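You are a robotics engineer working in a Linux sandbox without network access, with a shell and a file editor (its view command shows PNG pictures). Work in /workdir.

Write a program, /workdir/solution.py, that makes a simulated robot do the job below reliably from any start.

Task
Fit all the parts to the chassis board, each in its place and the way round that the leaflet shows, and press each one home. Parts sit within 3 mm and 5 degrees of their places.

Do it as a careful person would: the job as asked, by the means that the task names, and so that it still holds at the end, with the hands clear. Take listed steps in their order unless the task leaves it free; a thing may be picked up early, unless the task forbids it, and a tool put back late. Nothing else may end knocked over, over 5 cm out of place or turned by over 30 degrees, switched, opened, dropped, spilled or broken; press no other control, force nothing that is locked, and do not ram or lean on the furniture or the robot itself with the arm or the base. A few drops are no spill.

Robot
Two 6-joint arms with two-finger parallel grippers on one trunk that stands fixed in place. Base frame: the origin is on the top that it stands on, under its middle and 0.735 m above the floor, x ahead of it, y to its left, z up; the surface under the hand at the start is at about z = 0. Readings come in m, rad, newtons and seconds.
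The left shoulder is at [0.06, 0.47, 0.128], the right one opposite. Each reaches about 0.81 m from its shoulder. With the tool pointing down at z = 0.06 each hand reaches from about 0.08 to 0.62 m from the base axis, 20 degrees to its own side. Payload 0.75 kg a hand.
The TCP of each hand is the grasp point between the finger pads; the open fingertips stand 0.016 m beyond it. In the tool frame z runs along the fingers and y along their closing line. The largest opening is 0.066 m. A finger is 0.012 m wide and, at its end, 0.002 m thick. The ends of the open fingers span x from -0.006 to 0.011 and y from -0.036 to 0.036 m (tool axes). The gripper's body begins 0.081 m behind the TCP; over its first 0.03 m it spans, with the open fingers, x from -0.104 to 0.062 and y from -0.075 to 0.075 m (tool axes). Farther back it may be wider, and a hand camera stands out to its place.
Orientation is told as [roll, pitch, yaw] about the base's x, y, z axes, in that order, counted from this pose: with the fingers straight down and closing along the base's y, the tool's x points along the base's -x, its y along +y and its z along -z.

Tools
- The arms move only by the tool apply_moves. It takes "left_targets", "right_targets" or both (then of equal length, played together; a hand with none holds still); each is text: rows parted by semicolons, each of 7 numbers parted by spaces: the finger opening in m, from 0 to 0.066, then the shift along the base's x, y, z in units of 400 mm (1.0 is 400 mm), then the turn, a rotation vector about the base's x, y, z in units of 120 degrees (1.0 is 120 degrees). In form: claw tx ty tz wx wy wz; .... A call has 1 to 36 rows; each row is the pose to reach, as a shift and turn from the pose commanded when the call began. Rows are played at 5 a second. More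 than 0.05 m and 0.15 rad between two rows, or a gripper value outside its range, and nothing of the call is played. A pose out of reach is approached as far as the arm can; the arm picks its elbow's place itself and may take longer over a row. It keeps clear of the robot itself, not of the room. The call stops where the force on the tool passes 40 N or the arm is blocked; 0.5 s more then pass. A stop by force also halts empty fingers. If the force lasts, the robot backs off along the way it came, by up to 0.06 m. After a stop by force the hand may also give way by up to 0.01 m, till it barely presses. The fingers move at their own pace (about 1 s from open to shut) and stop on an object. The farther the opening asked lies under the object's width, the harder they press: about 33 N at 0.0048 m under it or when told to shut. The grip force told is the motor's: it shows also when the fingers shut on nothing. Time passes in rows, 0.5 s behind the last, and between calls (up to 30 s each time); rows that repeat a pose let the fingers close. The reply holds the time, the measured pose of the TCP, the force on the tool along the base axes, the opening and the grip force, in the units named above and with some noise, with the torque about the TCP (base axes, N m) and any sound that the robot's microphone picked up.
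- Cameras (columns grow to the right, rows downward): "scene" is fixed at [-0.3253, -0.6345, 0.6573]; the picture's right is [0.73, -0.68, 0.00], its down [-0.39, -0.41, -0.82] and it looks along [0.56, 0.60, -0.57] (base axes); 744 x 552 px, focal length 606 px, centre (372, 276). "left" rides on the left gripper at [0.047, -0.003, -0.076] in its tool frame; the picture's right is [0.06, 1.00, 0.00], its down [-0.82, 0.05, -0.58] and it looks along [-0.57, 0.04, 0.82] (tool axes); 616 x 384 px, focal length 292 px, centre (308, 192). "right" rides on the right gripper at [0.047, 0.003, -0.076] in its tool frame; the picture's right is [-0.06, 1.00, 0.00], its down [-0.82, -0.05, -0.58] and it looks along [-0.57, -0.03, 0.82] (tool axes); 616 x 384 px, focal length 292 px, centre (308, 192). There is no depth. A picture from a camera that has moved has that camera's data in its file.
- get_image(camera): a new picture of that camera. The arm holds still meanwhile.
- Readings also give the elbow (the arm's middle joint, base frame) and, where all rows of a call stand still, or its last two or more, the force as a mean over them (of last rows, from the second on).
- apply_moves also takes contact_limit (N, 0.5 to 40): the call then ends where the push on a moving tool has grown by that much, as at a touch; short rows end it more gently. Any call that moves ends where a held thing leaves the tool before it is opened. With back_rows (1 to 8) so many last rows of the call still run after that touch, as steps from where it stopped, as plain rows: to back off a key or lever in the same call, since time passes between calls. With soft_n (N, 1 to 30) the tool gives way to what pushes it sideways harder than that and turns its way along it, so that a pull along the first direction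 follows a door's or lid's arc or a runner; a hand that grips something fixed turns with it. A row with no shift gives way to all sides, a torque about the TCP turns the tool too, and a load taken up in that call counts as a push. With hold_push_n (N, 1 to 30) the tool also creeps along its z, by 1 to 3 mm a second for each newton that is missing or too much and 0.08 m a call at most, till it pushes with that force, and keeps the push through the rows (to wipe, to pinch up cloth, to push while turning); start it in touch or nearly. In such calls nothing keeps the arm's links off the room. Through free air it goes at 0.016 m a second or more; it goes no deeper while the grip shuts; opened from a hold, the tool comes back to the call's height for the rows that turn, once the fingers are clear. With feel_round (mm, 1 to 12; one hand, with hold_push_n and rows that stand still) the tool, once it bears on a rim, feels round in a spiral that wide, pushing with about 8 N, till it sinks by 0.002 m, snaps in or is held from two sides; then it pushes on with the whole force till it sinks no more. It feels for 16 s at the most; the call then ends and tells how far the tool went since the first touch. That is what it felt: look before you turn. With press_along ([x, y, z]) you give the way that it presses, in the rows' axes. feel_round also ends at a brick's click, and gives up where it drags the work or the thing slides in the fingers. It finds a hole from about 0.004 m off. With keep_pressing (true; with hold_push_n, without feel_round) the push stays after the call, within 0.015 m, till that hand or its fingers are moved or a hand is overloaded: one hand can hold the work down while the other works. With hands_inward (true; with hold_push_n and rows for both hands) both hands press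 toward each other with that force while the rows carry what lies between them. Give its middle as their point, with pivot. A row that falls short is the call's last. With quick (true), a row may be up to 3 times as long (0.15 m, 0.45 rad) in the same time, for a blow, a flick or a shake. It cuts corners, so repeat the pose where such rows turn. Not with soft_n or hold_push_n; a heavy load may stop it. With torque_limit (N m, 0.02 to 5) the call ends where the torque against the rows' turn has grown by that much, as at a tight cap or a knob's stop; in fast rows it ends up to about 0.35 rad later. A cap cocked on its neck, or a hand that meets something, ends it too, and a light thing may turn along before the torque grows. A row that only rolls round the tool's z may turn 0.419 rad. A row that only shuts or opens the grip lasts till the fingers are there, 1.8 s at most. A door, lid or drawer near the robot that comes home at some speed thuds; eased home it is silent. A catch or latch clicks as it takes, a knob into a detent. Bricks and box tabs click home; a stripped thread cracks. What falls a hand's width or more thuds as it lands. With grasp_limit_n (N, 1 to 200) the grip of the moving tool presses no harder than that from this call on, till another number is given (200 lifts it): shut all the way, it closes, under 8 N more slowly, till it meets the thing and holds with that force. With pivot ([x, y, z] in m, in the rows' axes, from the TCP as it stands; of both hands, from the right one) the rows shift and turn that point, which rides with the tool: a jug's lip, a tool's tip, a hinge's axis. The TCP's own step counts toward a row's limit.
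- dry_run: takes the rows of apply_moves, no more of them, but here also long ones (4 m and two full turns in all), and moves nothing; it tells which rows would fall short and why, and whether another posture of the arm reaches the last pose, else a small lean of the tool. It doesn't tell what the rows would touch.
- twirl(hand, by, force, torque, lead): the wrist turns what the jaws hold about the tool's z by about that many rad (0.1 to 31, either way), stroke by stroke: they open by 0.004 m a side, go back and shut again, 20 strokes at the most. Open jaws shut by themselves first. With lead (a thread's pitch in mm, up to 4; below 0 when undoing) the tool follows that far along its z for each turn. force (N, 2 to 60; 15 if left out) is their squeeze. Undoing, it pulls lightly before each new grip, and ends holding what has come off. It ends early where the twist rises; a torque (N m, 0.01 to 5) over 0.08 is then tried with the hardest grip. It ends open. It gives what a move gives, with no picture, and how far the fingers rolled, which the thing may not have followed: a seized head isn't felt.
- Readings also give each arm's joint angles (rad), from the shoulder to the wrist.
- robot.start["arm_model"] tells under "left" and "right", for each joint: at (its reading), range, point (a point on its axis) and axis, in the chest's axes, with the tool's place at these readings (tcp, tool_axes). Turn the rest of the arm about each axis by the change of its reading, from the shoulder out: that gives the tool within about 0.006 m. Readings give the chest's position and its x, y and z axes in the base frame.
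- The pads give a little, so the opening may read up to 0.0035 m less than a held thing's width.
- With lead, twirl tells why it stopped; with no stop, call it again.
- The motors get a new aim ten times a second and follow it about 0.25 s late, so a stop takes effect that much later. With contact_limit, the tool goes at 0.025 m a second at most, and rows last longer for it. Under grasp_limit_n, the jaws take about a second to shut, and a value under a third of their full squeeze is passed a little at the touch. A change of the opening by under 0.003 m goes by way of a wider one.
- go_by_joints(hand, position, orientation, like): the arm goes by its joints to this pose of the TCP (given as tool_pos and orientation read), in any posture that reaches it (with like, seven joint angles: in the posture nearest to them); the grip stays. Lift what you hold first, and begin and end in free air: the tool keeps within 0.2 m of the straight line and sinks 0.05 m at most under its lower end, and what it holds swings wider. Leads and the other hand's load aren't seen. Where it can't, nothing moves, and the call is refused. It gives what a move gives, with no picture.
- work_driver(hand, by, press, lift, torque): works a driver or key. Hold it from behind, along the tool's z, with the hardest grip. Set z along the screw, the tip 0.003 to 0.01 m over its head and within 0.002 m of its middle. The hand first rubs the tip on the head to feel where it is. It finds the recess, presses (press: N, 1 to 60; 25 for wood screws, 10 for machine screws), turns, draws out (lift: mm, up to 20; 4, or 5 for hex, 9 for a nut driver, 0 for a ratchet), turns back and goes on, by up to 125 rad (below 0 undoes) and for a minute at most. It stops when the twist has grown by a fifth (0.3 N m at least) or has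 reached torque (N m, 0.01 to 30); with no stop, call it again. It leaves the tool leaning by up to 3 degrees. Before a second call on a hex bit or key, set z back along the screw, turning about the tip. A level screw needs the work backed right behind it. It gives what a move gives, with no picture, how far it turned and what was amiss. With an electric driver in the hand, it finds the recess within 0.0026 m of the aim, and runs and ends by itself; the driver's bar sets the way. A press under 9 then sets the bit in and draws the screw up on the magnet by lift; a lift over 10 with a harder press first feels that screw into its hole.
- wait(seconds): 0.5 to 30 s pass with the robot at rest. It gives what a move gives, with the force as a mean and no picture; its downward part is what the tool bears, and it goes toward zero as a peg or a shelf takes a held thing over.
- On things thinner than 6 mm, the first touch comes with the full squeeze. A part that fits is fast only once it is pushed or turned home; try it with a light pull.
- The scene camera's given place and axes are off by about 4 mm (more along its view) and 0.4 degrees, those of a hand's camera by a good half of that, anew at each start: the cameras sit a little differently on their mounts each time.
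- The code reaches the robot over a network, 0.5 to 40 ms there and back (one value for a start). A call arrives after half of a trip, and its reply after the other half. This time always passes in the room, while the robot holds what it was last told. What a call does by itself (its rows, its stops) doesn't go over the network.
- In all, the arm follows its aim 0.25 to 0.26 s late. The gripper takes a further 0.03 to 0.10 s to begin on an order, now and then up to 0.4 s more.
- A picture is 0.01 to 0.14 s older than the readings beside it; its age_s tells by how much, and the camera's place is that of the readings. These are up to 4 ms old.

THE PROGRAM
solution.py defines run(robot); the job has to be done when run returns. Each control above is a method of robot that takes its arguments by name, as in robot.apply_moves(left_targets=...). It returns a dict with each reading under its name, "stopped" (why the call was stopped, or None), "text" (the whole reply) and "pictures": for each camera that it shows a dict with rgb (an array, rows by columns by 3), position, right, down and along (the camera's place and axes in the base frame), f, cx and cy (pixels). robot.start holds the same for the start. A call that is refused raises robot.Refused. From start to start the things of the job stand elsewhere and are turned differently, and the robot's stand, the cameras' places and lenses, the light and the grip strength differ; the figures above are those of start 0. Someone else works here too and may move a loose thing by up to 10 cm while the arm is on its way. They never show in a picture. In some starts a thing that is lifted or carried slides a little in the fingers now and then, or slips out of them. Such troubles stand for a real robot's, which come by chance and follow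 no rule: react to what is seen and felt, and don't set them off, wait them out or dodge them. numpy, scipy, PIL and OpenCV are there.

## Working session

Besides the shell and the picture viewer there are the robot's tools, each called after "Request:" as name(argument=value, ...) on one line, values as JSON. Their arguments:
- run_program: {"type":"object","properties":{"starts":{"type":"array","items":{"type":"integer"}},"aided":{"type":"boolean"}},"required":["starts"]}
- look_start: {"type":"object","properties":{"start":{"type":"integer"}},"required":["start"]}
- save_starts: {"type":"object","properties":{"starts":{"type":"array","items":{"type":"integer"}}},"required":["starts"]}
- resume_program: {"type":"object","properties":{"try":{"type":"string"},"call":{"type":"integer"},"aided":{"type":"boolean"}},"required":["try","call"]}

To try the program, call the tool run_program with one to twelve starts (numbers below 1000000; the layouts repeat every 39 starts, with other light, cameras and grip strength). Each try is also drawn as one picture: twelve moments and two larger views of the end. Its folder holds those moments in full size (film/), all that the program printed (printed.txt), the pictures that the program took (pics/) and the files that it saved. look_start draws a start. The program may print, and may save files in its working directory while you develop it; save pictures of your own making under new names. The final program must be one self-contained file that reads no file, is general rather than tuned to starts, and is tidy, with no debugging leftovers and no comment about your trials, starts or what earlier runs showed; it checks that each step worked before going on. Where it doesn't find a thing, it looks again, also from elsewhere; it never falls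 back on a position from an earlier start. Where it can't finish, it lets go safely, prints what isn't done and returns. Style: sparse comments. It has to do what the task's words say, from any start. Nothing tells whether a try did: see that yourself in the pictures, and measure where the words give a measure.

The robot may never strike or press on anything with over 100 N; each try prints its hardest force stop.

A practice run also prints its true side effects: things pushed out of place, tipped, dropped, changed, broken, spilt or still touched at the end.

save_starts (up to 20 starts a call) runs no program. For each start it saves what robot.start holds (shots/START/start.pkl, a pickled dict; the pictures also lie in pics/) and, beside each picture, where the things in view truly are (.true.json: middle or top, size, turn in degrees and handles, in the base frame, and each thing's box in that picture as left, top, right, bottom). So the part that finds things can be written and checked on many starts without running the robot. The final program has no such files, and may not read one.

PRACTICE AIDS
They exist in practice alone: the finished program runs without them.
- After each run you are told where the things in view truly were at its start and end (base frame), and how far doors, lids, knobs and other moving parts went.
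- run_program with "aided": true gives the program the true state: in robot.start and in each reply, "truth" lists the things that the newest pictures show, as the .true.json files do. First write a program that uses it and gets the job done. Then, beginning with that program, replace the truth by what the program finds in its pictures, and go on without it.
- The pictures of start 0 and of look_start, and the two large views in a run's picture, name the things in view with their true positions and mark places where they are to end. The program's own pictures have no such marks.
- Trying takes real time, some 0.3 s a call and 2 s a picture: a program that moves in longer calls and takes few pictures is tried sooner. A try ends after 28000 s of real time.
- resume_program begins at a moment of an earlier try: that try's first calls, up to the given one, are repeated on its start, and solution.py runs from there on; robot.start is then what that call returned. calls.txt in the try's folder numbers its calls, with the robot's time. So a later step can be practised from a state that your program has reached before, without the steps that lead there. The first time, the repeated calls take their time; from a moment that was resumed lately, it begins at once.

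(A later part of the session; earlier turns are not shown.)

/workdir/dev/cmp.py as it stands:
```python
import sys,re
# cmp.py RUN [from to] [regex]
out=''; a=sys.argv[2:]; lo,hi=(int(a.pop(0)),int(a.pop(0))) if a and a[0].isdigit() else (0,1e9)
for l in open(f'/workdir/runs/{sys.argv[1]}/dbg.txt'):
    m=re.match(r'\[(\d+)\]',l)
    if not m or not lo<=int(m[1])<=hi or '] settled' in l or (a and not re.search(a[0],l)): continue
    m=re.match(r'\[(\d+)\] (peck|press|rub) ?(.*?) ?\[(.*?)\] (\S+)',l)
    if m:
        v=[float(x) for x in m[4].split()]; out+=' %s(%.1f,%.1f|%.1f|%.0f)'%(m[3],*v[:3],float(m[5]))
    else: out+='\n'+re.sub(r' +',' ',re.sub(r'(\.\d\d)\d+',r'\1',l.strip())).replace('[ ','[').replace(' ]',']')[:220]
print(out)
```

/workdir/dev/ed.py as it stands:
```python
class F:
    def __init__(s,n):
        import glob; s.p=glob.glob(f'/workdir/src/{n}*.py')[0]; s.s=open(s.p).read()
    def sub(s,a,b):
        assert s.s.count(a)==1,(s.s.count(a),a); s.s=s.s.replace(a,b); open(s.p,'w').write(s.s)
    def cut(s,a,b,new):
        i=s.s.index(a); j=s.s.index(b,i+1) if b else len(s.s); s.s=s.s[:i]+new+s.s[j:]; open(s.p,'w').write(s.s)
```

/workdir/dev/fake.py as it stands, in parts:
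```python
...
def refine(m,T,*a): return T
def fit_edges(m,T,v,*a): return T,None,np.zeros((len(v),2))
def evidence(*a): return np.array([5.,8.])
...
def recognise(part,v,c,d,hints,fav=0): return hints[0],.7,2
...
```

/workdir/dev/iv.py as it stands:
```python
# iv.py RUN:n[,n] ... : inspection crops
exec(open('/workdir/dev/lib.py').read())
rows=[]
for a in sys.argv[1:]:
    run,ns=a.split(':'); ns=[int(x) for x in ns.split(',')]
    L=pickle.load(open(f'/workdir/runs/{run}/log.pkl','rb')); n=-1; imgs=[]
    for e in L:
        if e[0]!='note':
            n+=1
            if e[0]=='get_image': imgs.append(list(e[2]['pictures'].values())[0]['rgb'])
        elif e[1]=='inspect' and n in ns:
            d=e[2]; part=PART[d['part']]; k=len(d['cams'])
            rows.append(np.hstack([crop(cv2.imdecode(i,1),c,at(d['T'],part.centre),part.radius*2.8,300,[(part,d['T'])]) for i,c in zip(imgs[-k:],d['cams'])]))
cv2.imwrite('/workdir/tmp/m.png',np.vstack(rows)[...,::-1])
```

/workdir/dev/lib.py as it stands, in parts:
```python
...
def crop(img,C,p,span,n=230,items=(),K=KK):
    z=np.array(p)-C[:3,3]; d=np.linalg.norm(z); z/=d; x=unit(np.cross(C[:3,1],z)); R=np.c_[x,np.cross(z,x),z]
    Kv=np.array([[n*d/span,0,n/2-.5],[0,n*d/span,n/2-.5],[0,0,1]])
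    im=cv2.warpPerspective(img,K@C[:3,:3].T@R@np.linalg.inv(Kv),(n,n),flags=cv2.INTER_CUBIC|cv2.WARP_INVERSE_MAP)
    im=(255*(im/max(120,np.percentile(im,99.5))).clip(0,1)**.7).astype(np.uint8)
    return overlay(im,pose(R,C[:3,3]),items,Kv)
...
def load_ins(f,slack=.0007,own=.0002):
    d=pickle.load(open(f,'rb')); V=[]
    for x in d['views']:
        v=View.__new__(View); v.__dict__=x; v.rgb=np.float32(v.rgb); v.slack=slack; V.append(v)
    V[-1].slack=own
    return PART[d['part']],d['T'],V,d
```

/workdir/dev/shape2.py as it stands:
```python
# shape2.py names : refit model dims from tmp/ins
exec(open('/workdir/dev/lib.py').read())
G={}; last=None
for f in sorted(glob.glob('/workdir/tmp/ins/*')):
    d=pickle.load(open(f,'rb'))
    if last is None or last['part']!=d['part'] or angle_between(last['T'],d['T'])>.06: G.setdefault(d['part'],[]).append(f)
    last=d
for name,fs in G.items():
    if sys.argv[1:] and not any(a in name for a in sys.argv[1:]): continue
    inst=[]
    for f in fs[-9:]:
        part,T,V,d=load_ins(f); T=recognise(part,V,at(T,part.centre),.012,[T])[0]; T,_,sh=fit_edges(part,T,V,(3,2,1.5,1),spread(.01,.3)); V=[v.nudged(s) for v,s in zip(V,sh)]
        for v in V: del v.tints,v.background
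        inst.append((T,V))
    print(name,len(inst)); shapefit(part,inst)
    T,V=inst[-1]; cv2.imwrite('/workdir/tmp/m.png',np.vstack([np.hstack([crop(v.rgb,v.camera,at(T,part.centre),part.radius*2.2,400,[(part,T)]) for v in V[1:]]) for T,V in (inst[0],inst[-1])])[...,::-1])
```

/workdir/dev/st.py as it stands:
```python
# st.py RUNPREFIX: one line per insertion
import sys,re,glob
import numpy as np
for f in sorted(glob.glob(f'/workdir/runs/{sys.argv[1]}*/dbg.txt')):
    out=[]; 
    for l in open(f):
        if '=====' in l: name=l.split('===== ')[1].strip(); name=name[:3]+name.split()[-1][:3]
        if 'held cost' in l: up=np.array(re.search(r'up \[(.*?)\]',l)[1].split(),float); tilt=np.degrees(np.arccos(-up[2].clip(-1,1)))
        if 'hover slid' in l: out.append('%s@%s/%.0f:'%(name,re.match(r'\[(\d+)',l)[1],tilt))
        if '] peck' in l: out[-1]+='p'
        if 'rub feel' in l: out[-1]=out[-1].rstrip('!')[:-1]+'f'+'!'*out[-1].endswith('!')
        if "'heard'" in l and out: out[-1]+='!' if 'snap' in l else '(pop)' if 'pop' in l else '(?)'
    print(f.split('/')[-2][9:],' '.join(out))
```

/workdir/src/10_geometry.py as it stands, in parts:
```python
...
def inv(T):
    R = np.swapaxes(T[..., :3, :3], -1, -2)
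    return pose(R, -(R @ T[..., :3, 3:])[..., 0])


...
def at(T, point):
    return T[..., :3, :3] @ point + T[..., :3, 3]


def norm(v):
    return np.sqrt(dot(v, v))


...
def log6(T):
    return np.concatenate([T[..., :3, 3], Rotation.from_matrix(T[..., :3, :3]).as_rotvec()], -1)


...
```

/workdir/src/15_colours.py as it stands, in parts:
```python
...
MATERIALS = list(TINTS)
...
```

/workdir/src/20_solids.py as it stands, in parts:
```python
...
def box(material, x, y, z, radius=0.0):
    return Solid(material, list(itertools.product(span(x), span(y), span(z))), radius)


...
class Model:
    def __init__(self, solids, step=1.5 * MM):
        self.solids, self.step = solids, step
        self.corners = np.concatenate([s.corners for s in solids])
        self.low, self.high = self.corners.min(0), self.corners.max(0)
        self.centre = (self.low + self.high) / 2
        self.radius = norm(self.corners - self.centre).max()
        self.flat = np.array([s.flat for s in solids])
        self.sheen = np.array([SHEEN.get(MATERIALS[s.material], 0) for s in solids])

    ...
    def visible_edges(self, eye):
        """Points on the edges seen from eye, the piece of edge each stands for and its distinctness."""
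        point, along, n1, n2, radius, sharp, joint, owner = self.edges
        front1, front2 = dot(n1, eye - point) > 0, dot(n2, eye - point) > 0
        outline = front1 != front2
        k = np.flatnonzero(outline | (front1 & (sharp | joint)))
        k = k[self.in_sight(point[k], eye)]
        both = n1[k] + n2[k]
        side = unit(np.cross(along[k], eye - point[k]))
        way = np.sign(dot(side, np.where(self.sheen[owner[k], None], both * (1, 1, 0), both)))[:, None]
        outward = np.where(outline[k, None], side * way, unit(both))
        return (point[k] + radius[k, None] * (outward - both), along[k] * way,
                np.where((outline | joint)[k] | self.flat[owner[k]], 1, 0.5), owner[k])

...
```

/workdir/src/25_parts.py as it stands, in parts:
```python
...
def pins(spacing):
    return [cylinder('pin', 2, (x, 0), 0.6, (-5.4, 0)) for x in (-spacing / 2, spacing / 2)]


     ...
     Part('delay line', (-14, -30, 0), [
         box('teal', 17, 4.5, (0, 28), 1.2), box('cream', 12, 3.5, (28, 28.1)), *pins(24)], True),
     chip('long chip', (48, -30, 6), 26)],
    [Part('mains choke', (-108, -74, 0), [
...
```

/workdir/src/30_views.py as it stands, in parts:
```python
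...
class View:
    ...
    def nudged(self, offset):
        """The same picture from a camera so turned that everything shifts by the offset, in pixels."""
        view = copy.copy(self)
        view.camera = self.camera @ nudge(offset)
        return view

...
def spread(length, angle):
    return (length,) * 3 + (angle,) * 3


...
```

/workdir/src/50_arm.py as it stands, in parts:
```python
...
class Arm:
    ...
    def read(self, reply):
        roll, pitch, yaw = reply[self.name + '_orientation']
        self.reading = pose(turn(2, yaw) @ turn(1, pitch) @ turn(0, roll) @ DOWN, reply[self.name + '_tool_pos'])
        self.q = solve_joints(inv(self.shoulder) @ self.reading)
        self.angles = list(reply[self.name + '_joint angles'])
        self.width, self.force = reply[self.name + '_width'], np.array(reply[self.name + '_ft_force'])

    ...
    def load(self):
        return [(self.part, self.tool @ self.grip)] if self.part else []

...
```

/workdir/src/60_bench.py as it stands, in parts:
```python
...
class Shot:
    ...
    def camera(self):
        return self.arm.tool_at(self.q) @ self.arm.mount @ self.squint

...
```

```bash
cd /workdir; sed -i "s/    else: out+='\\\\n'+re.sub/    elif 'since the first touch' in l: out+=' {'+('held' if 'two sides' in l else 'drag' if 'stopped' in l else '')+('!' if 'snap' in l else '')+'}'\n    else: out+='\\\\n'+re.sub/" dev/cmp.py; python3 dev/cmp.py 013_start19 270 345 | cut -c1-330; python3 dev/cmp.py 013_start24 100 215 | cut -c1-360;  python3 dev/cmp.py 013_start11 105 130 | cut -c1-360; python3 dev/cmp.py 013_start11 350 500 'inspect|held|hover|peck|press|rub|touch'| cut -c1-360
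```

```text
[280] inspect left [4.8 -0.91 2.1] [-88.75 0.09 155.99] share 0.65 lead 0.07 squint [-0.3 1.59] rest [0.33 0.33]
[280] held cost [0.27] seat [3.44 inf] pad [0.27 -2.72 11.61] up [-0.87 0. -0.49] pass None
[285] hover slid 0.74 0.86 0.79 seat [-0.21 0.13 0.18 3.56 -1.95 -4.38] 0.91 4253.64 (-0.7,0.7|1.9|2) {} feel(2.4,7.4|-0.5|11) restated(3.4,7.2|-0.2|1) (-1.0,0.2|2.4|1) 6(-0.9,0.5|0.0|8) 11(-0.8,0.9|-0.1|18) 16(-0.7,1.0|-0.0|23) 20(-0.8,1.2|0.1|27) (-0.1,-0.2|3.6|2) 6(-1.0,0.1|-0.1|7) 11(-1.1,0.4|-0.2|18) 16(-0.9,0.7|-0.1|24) 20
[308] SETBACK it would not go home
[319] inspect left [0.25 -0.07 -0.07] [-0.02 0.61 0.07] share 0.68 lead 0.28 squint [-0.15 1.55] rest [0.17 0.54]
[319] held cost [0.27] seat [3.46 inf] pad [0.21 -2.54 11.76] up [-0.88 0. -0.48] pass None
[324] hover slid 2.18 0.88 0.73 seat [-0.07 0.42 0.05 3.42 -1.49 -2.78] 0.91 4164.02 (-0.2,-0.1|2.5|2) {} feel(2.4,6.8|-0.3|10) restated(3.1,7.1|-0.0|2) (-0.7,-0.2|2.0|1) 6(-0.1,0.2|0.1|10) 11(0.0,0.5|0.2|18) 16(0.0,0.7|0.2|24) 20(0.3,0.9|0.4|27) (0.5,-0.2|2.6|1) 6(1.3,-0.2|0.3|8) 11(1.4,0.2|0.4|18) 16(1.5,0.3|0.4|24) 20(1.4,0.4
[345] SETBACK it would not go home

[102] width 35.3 for 35.11
[114] inspect right [-0.35 0.02 0.2] [-0.65 -0.5 -0.36] share 0.34 lead 2.98 squint [0. 0.] rest [0.28 0.98]
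[114] held cost [0.89] seat [2.66] pad [-5.72 -0.9 18.31] up [-0.49 -0.01 -0.87] pass None
[118] hover slid 0.45 0.66 0.67 seat [-0.08 -0.22 -0.31 -4.1 -0.45 3.62] 0.86 2328.98 (-2.2,0.6|6.6|4) 6(-3.0,1.3|6.8|11) 11(-4.3,2.1|6.8|17) (-2.4,0.8|6.9|4) 6(-4.4,1.3|6.6|10) 11(-5.8,2.5|6.6|17) (-2.5,1.9|6.7|4) {} feel(-5.4,1.8|6.5|8) restated(-6.0,2.1|6.3|0)
[140] SETBACK it would not go home
[150] inspect right [0.25 0.08 -0.97] [1.54 0.96 1.9] share 0.43 lead 2.65 squint [-0.81 -0.58] rest [0.32 1.15]
[150] held cost [0.89] seat [2.76] pad [-6.52 -0.92 17.7] up [-0.51 0. -0.86] pass None
[155] hover slid 0.59 0.8 0.75 seat [0.12 -0.32 -0.28 -3.98 0.73 3.12] 0.9 2377.78 (-1.3,0.8|7.1|4) 6(-2.8,1.5|6.9|13) 11(-4.1,2.1|6.9|16) (-2.5,0.9|7.2|6) 6(-4.6,1.7|6.8|11) 11(-6.0,2.7|6.8|19) (-2.4,2.5|7.1|4) {} feel(-7.0,2.7|6.3|8) restated(-7.3,2.7|6.3|0)
[184] SETBACK it would not go home
[194] inspect right [-1.28 1.21 1.26] [4.9 1.34 9.33] share 0.41 lead 2.96 squint [-0.76 -1.07] rest [0.53 0.5]
[194] held cost [1.02] seat [2.67] pad [-4.91 -0.92 18.25] up [-0.53 -0.01 -0.85] pass None
[199] hover slid 0.46 0.77 0.75 seat [-0.04 -0.21 -0.16 -3.43 2.09 2.95] 0.93 2754.72 (-1.0,-1.2|5.9|5) 6(-1.5,-0.6|5.8|13) 11(-1.8,-0.6|5.8|16) (-1.5,-0.9|5.6|4) 6(-2.5,-0.7|5.8|13) 11(-2.5,-0.7|5.8|19)

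[108] inspect right [2.49 1.53 0.08] [0.1 -0.69 -0.66] share 0.43 lead 2.67 squint [-1.13 -0.27] rest [1.65 1.12]
[108] held cost [0.84] seat [3.74] pad [-7.61 -0.95 18.99] up [-0.7 0.01 -0.71] pass None
[113] hover slid 0.9 0.78 0.75 seat [0.03 0.13 -0.8 -0.88 3.55 0.79] 0.91 1749.39 (0.1,0.7|6.2|2) 6(-0.7,1.1|5.9|10) 11(-1.4,1.8|6.0|16) (-1.1,0.3|6.4|2) 6(-2.3,0.7|6.2|10) 11(-2.9,1.0|6.0|16)

[355] inspect left [-0.44 -0.09 -0.23] [0.17 -0. 0.91] share 0.6 lead 1.23 squint [-0.01 1.51] rest [1.16 0.61]
[355] held cost [0.45] seat [0.96] pad [1.42 -0.14 18.74] up [-0. 0. -1.] pass None
[361] hover slid 1.12 0.82 0.85 seat [0.01 0.57 -0.54 -4.97 8.57 1.77] 0.99 2098.7 (-1.1,-1.3|6.8|13) 6(-0.9,-1.3|6.7|16) 11(-0.9,-1.2|6.6|21) (-0.8,-1.2|6.9|13) 6(-0.7,-1.2|6.8|17) 11(-0.6,-1.1|6.7|22) (-1.5,-1.3|6.8|10) {} feel(-3.3,-4.8|6.7|10) restated(-3.7,-5.1|6.8|0)
[390] inspect left [-0.3 0.4 0.54] [-1.1 0.36 10.84] share 0.59 lead 0.96 squint [-0.49 1.81] rest [0.83 0.29]
[390] held cost [0.45] seat [1.13] pad [1.62 0.53 19.28] up [-0.01 -0.02 -1.] pass None
[396] hover slid 0.92 0.79 0.84 seat [0.22 0.59 -0.33 -7.94 -0.18 2.05] 0.97 2164.59 (-0.0,-0.7|5.9|8) 6(0.3,-0.9|3.2|9) 11(0.2,-0.9|0.5|16)
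[431] inspect right [0.28 1.61 -0.97] [-46.68 -2.18 172.72] share 0.49 lead 2.82 squint [-0.2 -0.03] rest [1.3 0.46]
[431] held cost [0.46] seat [inf inf] pad [0.85 -2.88 4.05] up [-0.27 -0.02 0.96] pass 48
[451] inspect left [1.34 0.38 -3.22] [-0.89 1.75 179.21] share 0.32 lead 3.75 squint [-0.49 1.81] rest [0.27 0.27]
[451] held cost [0.69] seat [1.99 3.45] pad [-3.63 0.06 9.7] up [0.01 -0.02 -1.] pass None
[457] hover slid 0.98 0.84 0.76 seat [0.27 0.53 -0.25 7.07 -2.03 -0.18] 0.96 1576.84 (3.0,1.9|11.1|14) {} feel(4.6,4.4|11.1|9) restated(4.5,4.3|11.2|0) (3.4,1.3|11.0|18) 6(4.0,1.8|10.9|18) 11(4.1,1.8|10.8|22) (1.9,0.5|11.0|18) 6(2.1,0.5|10.9|20) 11(2.4,0.7|10.8|22)
[487] inspect left [1.98 -0.09 4.54] [3.74 -3.72 -179.56] share 0.4 lead 2.92 squint [-0.6 2.29] rest [0.43 0.28]
[487] held cost [0.73] seat [2.82 2.78] pad [5.78 0.15 14.1] up [0.03 -0.02 -1.] pass None
[493] hover slid 0.64 0.88 0.89 seat [-0.48 -0.42 -0.45 -8.38 3.34 -0.36] 0.98 1497.48 (-0.9,0.0|6.4|13) {held!} feel(0.3,-0.1|1.2|-0) restated(0.3,-0.1|1.2|-0)
```

```bash
cd /workdir && python3 dev/iv.py 013_start19:280 013_start24:114 013_start11:355,451 
```

```text
(no output)
```

View /workdir/tmp/m.png

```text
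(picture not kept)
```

```bash
cd /workdir
cat dev/ins.py; df -h /workdir | tail -1; python3 dev/ins.py $(ls runs | grep 013) 2>&1 | tail -3; ls tmp/ins | wc -l; du -sh tmp/ins; python3 dev/cmp.py 013_start12 321 430 inspect;  python3 dev/cmp.py 013_start26 259 360 inspect
```

```text
# ins.py RUN.. -> tmp/ins/RUN_n.pkl = dict(part,T,width,arm,views)  (views in tool frame, no squint)
exec(open('/workdir/dev/replay.py').read())
os.makedirs('/workdir/tmp/ins',exist_ok=True)
for run in sys.argv[1:]:
    b,shots,notes,qs=replay(run); ks=sorted(shots)
    for n,kind,d in notes:
        if kind!='inspect': continue
        S=[shots[k] for k in ks if k<=n][-len(d['cams']):]; arm=S[-1].arm
        V=[s.view(b.furniture()).seen_from(s.others[2][1]) for s in S[:-1]]+[S[-1].view(b.furniture()).seen_from(arm.tool_at(S[-1].q))]
        for v in V: v.rgb=v.rgb.astype(np.uint8)
        pickle.dump(dict(part=d['part'],T=d['T'],width=S[-1].width,arm=arm.name,views=[v.__dict__ for v in V]),open(f'/workdir/tmp/ins/{run}_{n:04d}.pkl','wb'))
/dev/vda        252G  8.7G   73G  11% /
222
1.3G	tmp/ins

[348] inspect left [0.18 0.41 -0.13] [0.21 -0.15 0.03] share 0.43 lead 0.32 squint [1.04 -0.29] rest [0.68 0.5]
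[371] inspect right [1.59 0.74 -6.71] [173.87 0.22 45.95] share 0.66 lead 0.22 squint [1.01 -2.6] rest [0.99 1.]
[396] inspect left [0.12 0.25 -6.99] [-0.04 179.85 -0.07] share 0.75 lead 1.25 squint [1.08 -0.28] rest [0.59 0.24]
[418] inspect right [-0.34 0.34 0.59] [45.53 0.68 -173.78] share 0.64 lead 0.1 squint [0.76 -3.08] rest [1.09 0.39]

[287] inspect left [-0.09 -0.5 -0.7] [0.39 0.64 0.49] share 0.36 lead 0.68 squint [0.37 -0.07] rest [0.86 0.34]
[309] inspect right [2.17 1.35 -5.06] [-0.15 179.78 0.04] share 0.66 lead 0.05 squint [0.99 0.31] rest [1.47 0.29]
[331] inspect left [1.39 -1.37 -3.3] [154.65 1.46 91.4] share 0.74 lead 0.85 squint [0.03 0.3] rest [0.32 0.47]
[354] inspect right [0.05 0.71 -1.98] [-0.71 -0.08 1.] share 0.65 lead 0.01 squint [1.27 0.54] rest [1.49 0.5]
```

```bash
cd /workdir && sed -i 's/part.radius\*2.8,300/part.radius*2.4,240/' dev/iv.py; python3 dev/iv.py 013_start12:371,396,418 
```

```text
(no output)
```

View /workdir/tmp/m.png

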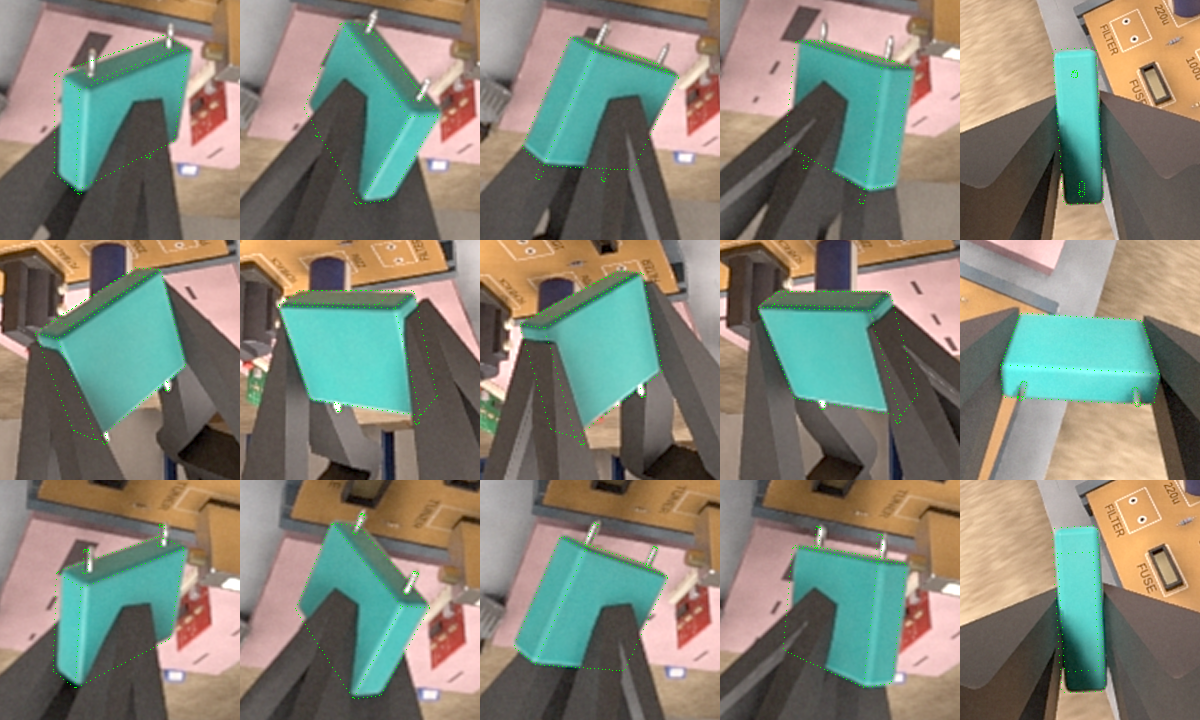

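```bash
cd /workdir && cat > tmp/e.py <<'E'
exec(open('dev/ed.py').read())
f=F('25')
f.sub("""[
         box('teal', 17, 4.5, (0, 28), 1.2), box('cream', 12, 3.5, (28, 28.1)), *pins(24)], True)""","""[box('teal', 17, 4.5, (0, 28), 1.2), *pins(24)], True)""")
f=F('20')
f.sub("""        self.sheen = np.array""","""        self.weight = np.array([3 if MATERIALS[s.material] == 'pin' else 1 for s in solids])
        self.sheen = np.array""")
f.sub("self.flat[owner[k]], 1, 0.5), owner[k])","self.flat[owner[k]], 1, 0.5) * self.weight[owner[k]], owner[k])")
E
python3 tmp/e.py; sed -i 's/fs\[-9:\]/fs[-14:]/' dev/shape2.py; (python3 dev/shape2.py flyback delay relay choke fuse 'yellow tr' > tmp/f1.txt 2>&1 &  python3 dev/shape2.py 'gold' capac tuner chip > tmp/f2.txt 2>&1; wait); cat tmp/f1.txt tmp/f2.txt | sed 's/  */ /g'
```

```text
flyback transformer 14
 black x[-21.0,20.8] y[-16.0,15.9] z[-0.5,6.0]
 black x[-19.2,11.2] y[-15.2,15.2] z[6.2,46.1]
 black x[13.0,20.5] y[-6.1,6.1] z[6.2,45.9]
 black x[-6.9,20.5] y[-5.9,5.9] z[46.1,52.0]
 black x[-12.8,1.1] y[-18.7,-11.6?] z[8.9,38.5]
 red x[-13.7,-7.6] y[-2.9,3.1] z[45.9,54.1]
 cream x[-8.9?,-2.8] y[-19.3,-18.6] z[14.2?,20.1?]
 cream x[-8.9?,-2.8] y[-19.3,-18.6] z[27.3?,33.5?]
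 pin x[-15.7,-14.6] y[-0.6,0.6] z[-5.7,-1.1]
 pin x[14.4,15.6] y[-0.6,0.6] z[-5.8,-1.0]
relay 9
 azure x[-10.0,9.9] y[-7.9,8.0] z[0.1,21.0]
 cream x[-6.6,6.7] y[-4.6,4.8] z[21.0?,21.3]
 pin x[-7.2,-5.9] y[-0.6,0.6] z[-5.4,-0.0]
 pin x[5.9,7.1] y[-0.6,0.5] z[-5.5,-0.0]
yellow transformer 11
 black x[-16.9,17.0] y[-14.0,14.0] z[-0.2,4.1]
 black x[-16.9,16.9] y[-6.0,5.9] z[4.1,31.5]
 yellow x[-11.9,12.0] y[5.8,13.0] z[8.1,28.0]
 yellow x[-12.0,11.9] y[-13.0,-5.8] z[8.0,28.0]
 pin x[-13.5,-12.4] y[-0.6,0.7] z[-5.7,-0.3]
 pin x[12.6,13.7] y[-0.6,0.5] z[-5.7,-0.4]
mains choke 8
 black x[-11.9,12.0] y[-9.0,9.1] z[-0.2,3.3]
 black x[-11.9,11.8] y[-3.0,3.0] z[3.5,22.3]
 copper x[-7.6,-0.9] y[-8.0,7.9] z[4.4,20.7]
 copper x[0.8,7.6] y[-8.0,8.0] z[4.4,20.6]
 pin x[-8.7,-7.3] y[-0.5,0.4] z[-5.8,-0.3]
 pin x[7.4,8.7] y[-0.5,0.5] z[-5.6,-0.4]
delay line 14
 teal x[-17.0,16.9] y[-4.4,4.4] z[0.0,28.0]
 pin x[-12.6,-11.4] y[-0.5,0.6] z[-5.4,0.0]
 pin x[11.5,12.6] y[-0.6,0.5] z[-5.4,0.0]
fuse carrier 9
 black x[-13.3,13.5] y[-5.4,5.4] z[-0.2,8.2]
 red x[-8.9,9.0] y[-3.0,2.8] z[9.3?,16.2]
 cream x[-10.9,10.9] y[-3.0,3.1] z[-6.0,0.0]
brown capacitor 14
 brown x[-10.0,9.9] y[-10.0,10.0] z[0.0,27.9]
 silver x[-8.3,8.3] y[-8.4,8.2] z[28.0?,28.1]
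 cream x[-3.5,3.6] y[-10.3,-9.2] z[0.9,28.0]
 pin x[-5.6,-4.5] y[-0.6,0.4] z[-5.5,-0.0]
 pin x[4.5,5.6] y[-0.5,0.5] z[-5.4,0.0]
long chip 14
 black x[-25.9,26.0] y[-7.0,7.0] z[4.0,7.9]
 cream x[-23.8,-18.2] y[-2.7,2.8] z[8.0?,8.3]
 legs x[-23.8,23.8] y[-7.0,7.0] z[-0.2,4.1]
 mirror x[-24.0,24.0] y[-6.4,6.4] z[-5.9,-0.2]
gold heat sink 14
 gold x[-13.9,13.9] y[-3.9,-2.7] z[0.0,40.0]
 black x[-7.4,7.3] y[-8.7,-4.1] z[6.4,24.9]
 mirror x[-2.3?,2.3?] y[-9.1,-8.7] z[19.2?,24.5?]
 gold x[-14.0,-12.6] y[-2.8,8.1] z[-0.0,40.1]
 gold x[-8.8,-7.2] y[-2.6,8.0] z[0.0,40.0]
 gold x[-3.4,-1.9] y[-2.7,8.0] z[0.0,39.9]
 gold x[1.9,3.4] y[-2.7,8.0] z[0.0,39.9]
 gold x[7.2,8.7] y[-2.6,8.0] z[0.0,40.0]
 gold x[12.5,13.9] y[-2.6,8.0] z[0.1,40.0]
 pin x[-11.6,-10.4] y[-0.5,0.6] z[-5.4,0.1]
 pin x[10.4,11.6] y[-0.4,0.6] z[-5.5,0.0]
blue capacitor 10
 blue x[-12.1,12.3] y[-12.2,12.2] z[-0.0,38.1]
 silver x[-10.5,10.7] y[-10.4,10.5] z[38.0?,38.1]
 cream x[-4.4,4.7] y[-12.4,-10.2?] z[1.0,38.1]
 pin x[-5.4,-4.5] y[-0.6,0.6] z[-5.5,0.0]
 pin x[4.5,5.6] y[-0.6,0.6] z[-5.4,-0.0]
tuner 9
 mirror x[-7.9,8.0] y[-26.9,26.9] z[0.0,39.9]
 cream x[-4.5,4.6] y[-15.0,15.3] z[39.8?,40.3]
 brass x[-4.5,4.6] y[-35.6,-27.0] z[24.8,33.8]
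 cream x[-3.9,4.0] y[-22.0,22.0] z[-5.8,-0.3]
```

```bash
cd /workdir && cat > tmp/e.py <<'E'
exec(open('dev/lib.py').read())
rows=[]
for f in ['013_start24_0114','013_start12_0119']:
    f=sorted(glob.glob(f'tmp/ins/{f[:-2]}*'),key=lambda x:abs(int(x[-8:-4])-int(f[-4:])))[0]
    part,T,V,d=load_ins(f); T1,share,lead=recognise(part,V,at(T,part.centre),.012,[T]); T1,_,sh=fit_edges(part,T1,V,(3,2,1.5,1),spread(.01,.3))
    print(part.name,share,lead,log6(inv(T)@T1)*1000,sh.round(1).tolist())
    for v in V:
        T2=refine(part,T1,[v],(3,2,1.5,1,1),spread(.002,.05)); print('  ',(at(T2,part.centre)-at(T1,part.centre))*1000,np.degrees(log6(T2@inv(T1))[3:]),evidence(part,T2,v))
    V=[v.nudged(s) for v,s in zip(V,sh)]
    rows.append(np.hstack([crop(v.rgb,v.camera,at(T1,part.centre),part.radius*2.1,330,[(part,T1)]) for v in V[:4]]))
cv2.imwrite('tmp/m.png',np.vstack(rows)[...,::-1])
E
python3 tmp/e.py
```

```text
flyback transformer 0.35212300770088073 1.3067092932408544 [ 0.166 -0.045 -0.295 -3.082 -6.404 -0.382] [[1.4, -3.1], [1.8, -3.5], [5.0, -1.3], [2.0, -0.4], [0.0, 2.7]]
   [ 2.242 -2.236  2.751] [-0.225  0.431 -0.598] [ 4.743 12.283]
   [0.828 0.69  2.188] [-0.114 -0.109  0.586] [ 6.745 15.209]
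   [-3.482  0.192  1.931] [-1.509 -1.894 -3.677] [ 3.777 11.754]
   [-2.777 -3.721  2.394] [ 2.091 -0.517  1.541] [ 4.957 12.625]
   [-0.34   0.111 -1.342] [ 0.426 -0.993 -0.12 ] [ 3.199 13.674]
flyback transformer 0.5192050563078174 2.53278317055355 [ 0.113  0.035 -0.042  0.591 -1.131  0.492] [[1.1, -0.1], [0.4, 0.2], [0.0, 1.0], [-0.7, 0.9], [0.7, 0.0]]
   [-2.238  1.475  0.575] [0.417 0.06  0.032] [ 8.289 12.952]
   [-2.468 -1.947  0.509] [0.29  0.332 0.076] [ 6.39  12.712]
   [ 1.676 -1.335  0.97 ] [-0.567  0.148  1.103] [ 7.692 16.64 ]
   [1.789 1.453 1.09 ] [-0.004  0.467 -0.883] [ 8.218 16.459]
   [ 0.856  0.304 -1.536] [-0.745  0.508 -0.172] [4.894 8.71 ]
```

View /workdir/tmp/m.png

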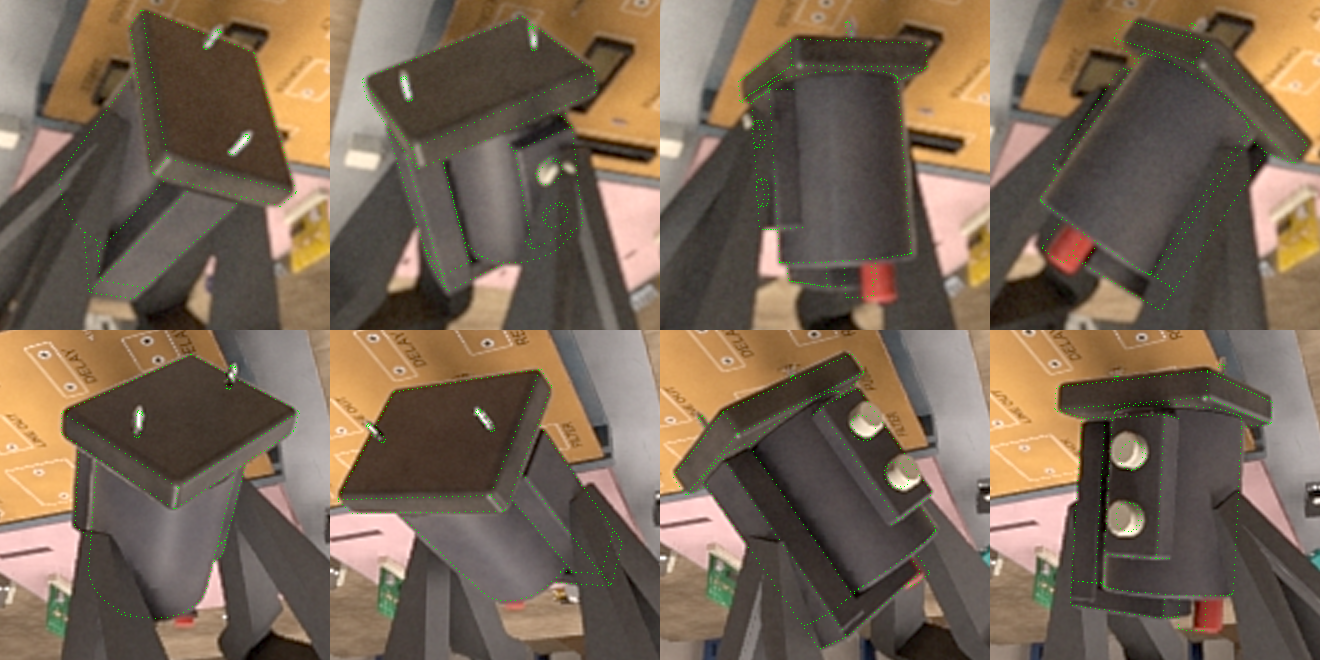

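```bash
cd /workdir && cat > tmp/e.py <<'E'
exec(open('dev/lib.py').read())
from multiprocessing import Pool
def job(f):
    part,T,V,d=load_ins(f); T1,_,sh=fit_edges(part,T,V,(3,2,1.5,1),spread(.01,.3)); ds=[]
    for v in V:
        T2=refine(part,T1,[v],(3,2,1.5,1,1),spread(.005,.02)); ds.append((norm(at(T2,part.centre)-v.camera[:3,3])-norm(at(T1,part.centre)-v.camera[:3,3]))*1000)
    return f.split('/')[-1][:-9],d['arm'][0],'%s %.1f/%.1f'%(part.name[:3]+part.name.split()[-1][0],np.median(ds[:4]),ds[4])
R={}
for s,a,t in Pool(2).map(job,sorted(glob.glob('tmp/ins/013*'))):
    L=R.setdefault((s,a),[])
    if not L or L[-1][:4]!=t[:4]: L.append(t)
for k in sorted(R): print(k[0][9:],k[1],'; '.join(R[k]))
print({round(pickle.load(open(f'shots/{s}/start.pkl','rb'))['pictures'][c]['f'],1) for s in range(39) for c in('left','right')})
E
python3 tmp/e.py
```

```text
11 l flyt -2.2/-0.1; sils -1.0/-0.4; gols 0.8/-0.2; bluc -1.8/-0.8; maic -0.0/0.9
11 r flyt -2.1/-0.3; sils -1.3/-0.0; yelt 0.5/0.0; gols -2.3/-0.4; bluc -1.8/-0.3; maic 0.1/-0.3
12 l bluc -1.3/0.1; flyt -2.7/-1.8; gols 0.5/-0.1; tunt 0.8/0.0; bluc -1.4/-0.3; dell 0.4/0.3
12 r gols 1.3/0.0; tunt 1.1/0.1; bluc -3.0/-1.1; dell -0.1/0.3
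14 l yelt 1.8/0.5; lonc -0.2/0.4; relr 0.8/0.9
14 r sils -0.1/-0.4; yelt 0.1/-0.0; tunt 1.8/0.1; lonc -2.5/0.0; relr -0.6/-0.2
16 l sils -0.5/0.0; gols 1.8/0.2; bluc -1.6/-1.3; broc 1.1/0.2; dell 2.7/1.4
16 r sils 0.6/-0.1; yelt 0.9/0.7; gols -3.9/0.0; bluc -2.7/-2.2; broc 0.3/1.2; dell -0.1/0.9
19 l bluc 0.5/0.2; flyt 3.7/-0.2; broc 1.0/0.1; dell 2.0/0.3; fusc -0.4/0.5
19 r flyt -2.1/-0.2; broc 1.4/1.0; lonc -0.9/0.5
24 l flyt -3.2/-2.2; tunt 0.4/0.0; broc -0.1/1.2; lonc 0.9/0.9; maic -0.9/0.7; fusc -0.6/-0.3
24 r flyt -1.7/-0.4; tunt 0.1/-0.1; lonc -1.0/-0.0; maic -0.7/-1.1
26 l tunt 2.2/0.2; broc 1.7/0.7; dell 2.3/0.3; maic 0.3/-0.3
26 r yelc -0.5/-10.5; yelt -0.1/1.0; tunt -0.6/0.1; broc -0.4/-1.5; dell -1.6/-0.3; maic -1.7/-0.6
27 l flyt -2.3/-0.6; yelt 1.2/0.3; tunt 2.6/0.5; broc 0.6/0.1; dell 5.2/-0.1
27 r yelc -2.0/-3.2; flyt -3.9/-0.3; broc 0.1/0.8; dell -0.8/0.8
33 l yelt -0.3/-0.1; broc 1.9/0.7; fusc -2.1/-0.5; relr 0.5/0.8
33 r yelt 0.8/0.1; bluc -1.8/-0.4; broc -0.1/-0.3; lonc -0.7/-0.9; relr -0.4/2.4
36 l sils 2.2/0.0; gols 0.0/0.0; relr 0.6/0.1
36 r sils 0.2/0.0; bluc -1.6/-0.6; relr 0.3/0.1
5 l flyt -1.7/-0.5; yelt 1.5/1.4; gols 1.1/-0.6; tunt 2.2/0.8; broc 2.0/-0.2; lonc -0.6/-0.9
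5 r yelt -0.3/-0.5; gols -1.8/-0.2; broc -0.5/2.7
7 l gols 0.2/0.0; broc 1.4/0.1; dell 1.8/0.3; lonc -1.1/-1.3
7 r yelt -0.8/0.6; gols -1.1/0.1; broc -1.9/1.2; dell -1.5/0.8; lonc -1.7/0.2; maic 2.3/0.2
{291.5}
```

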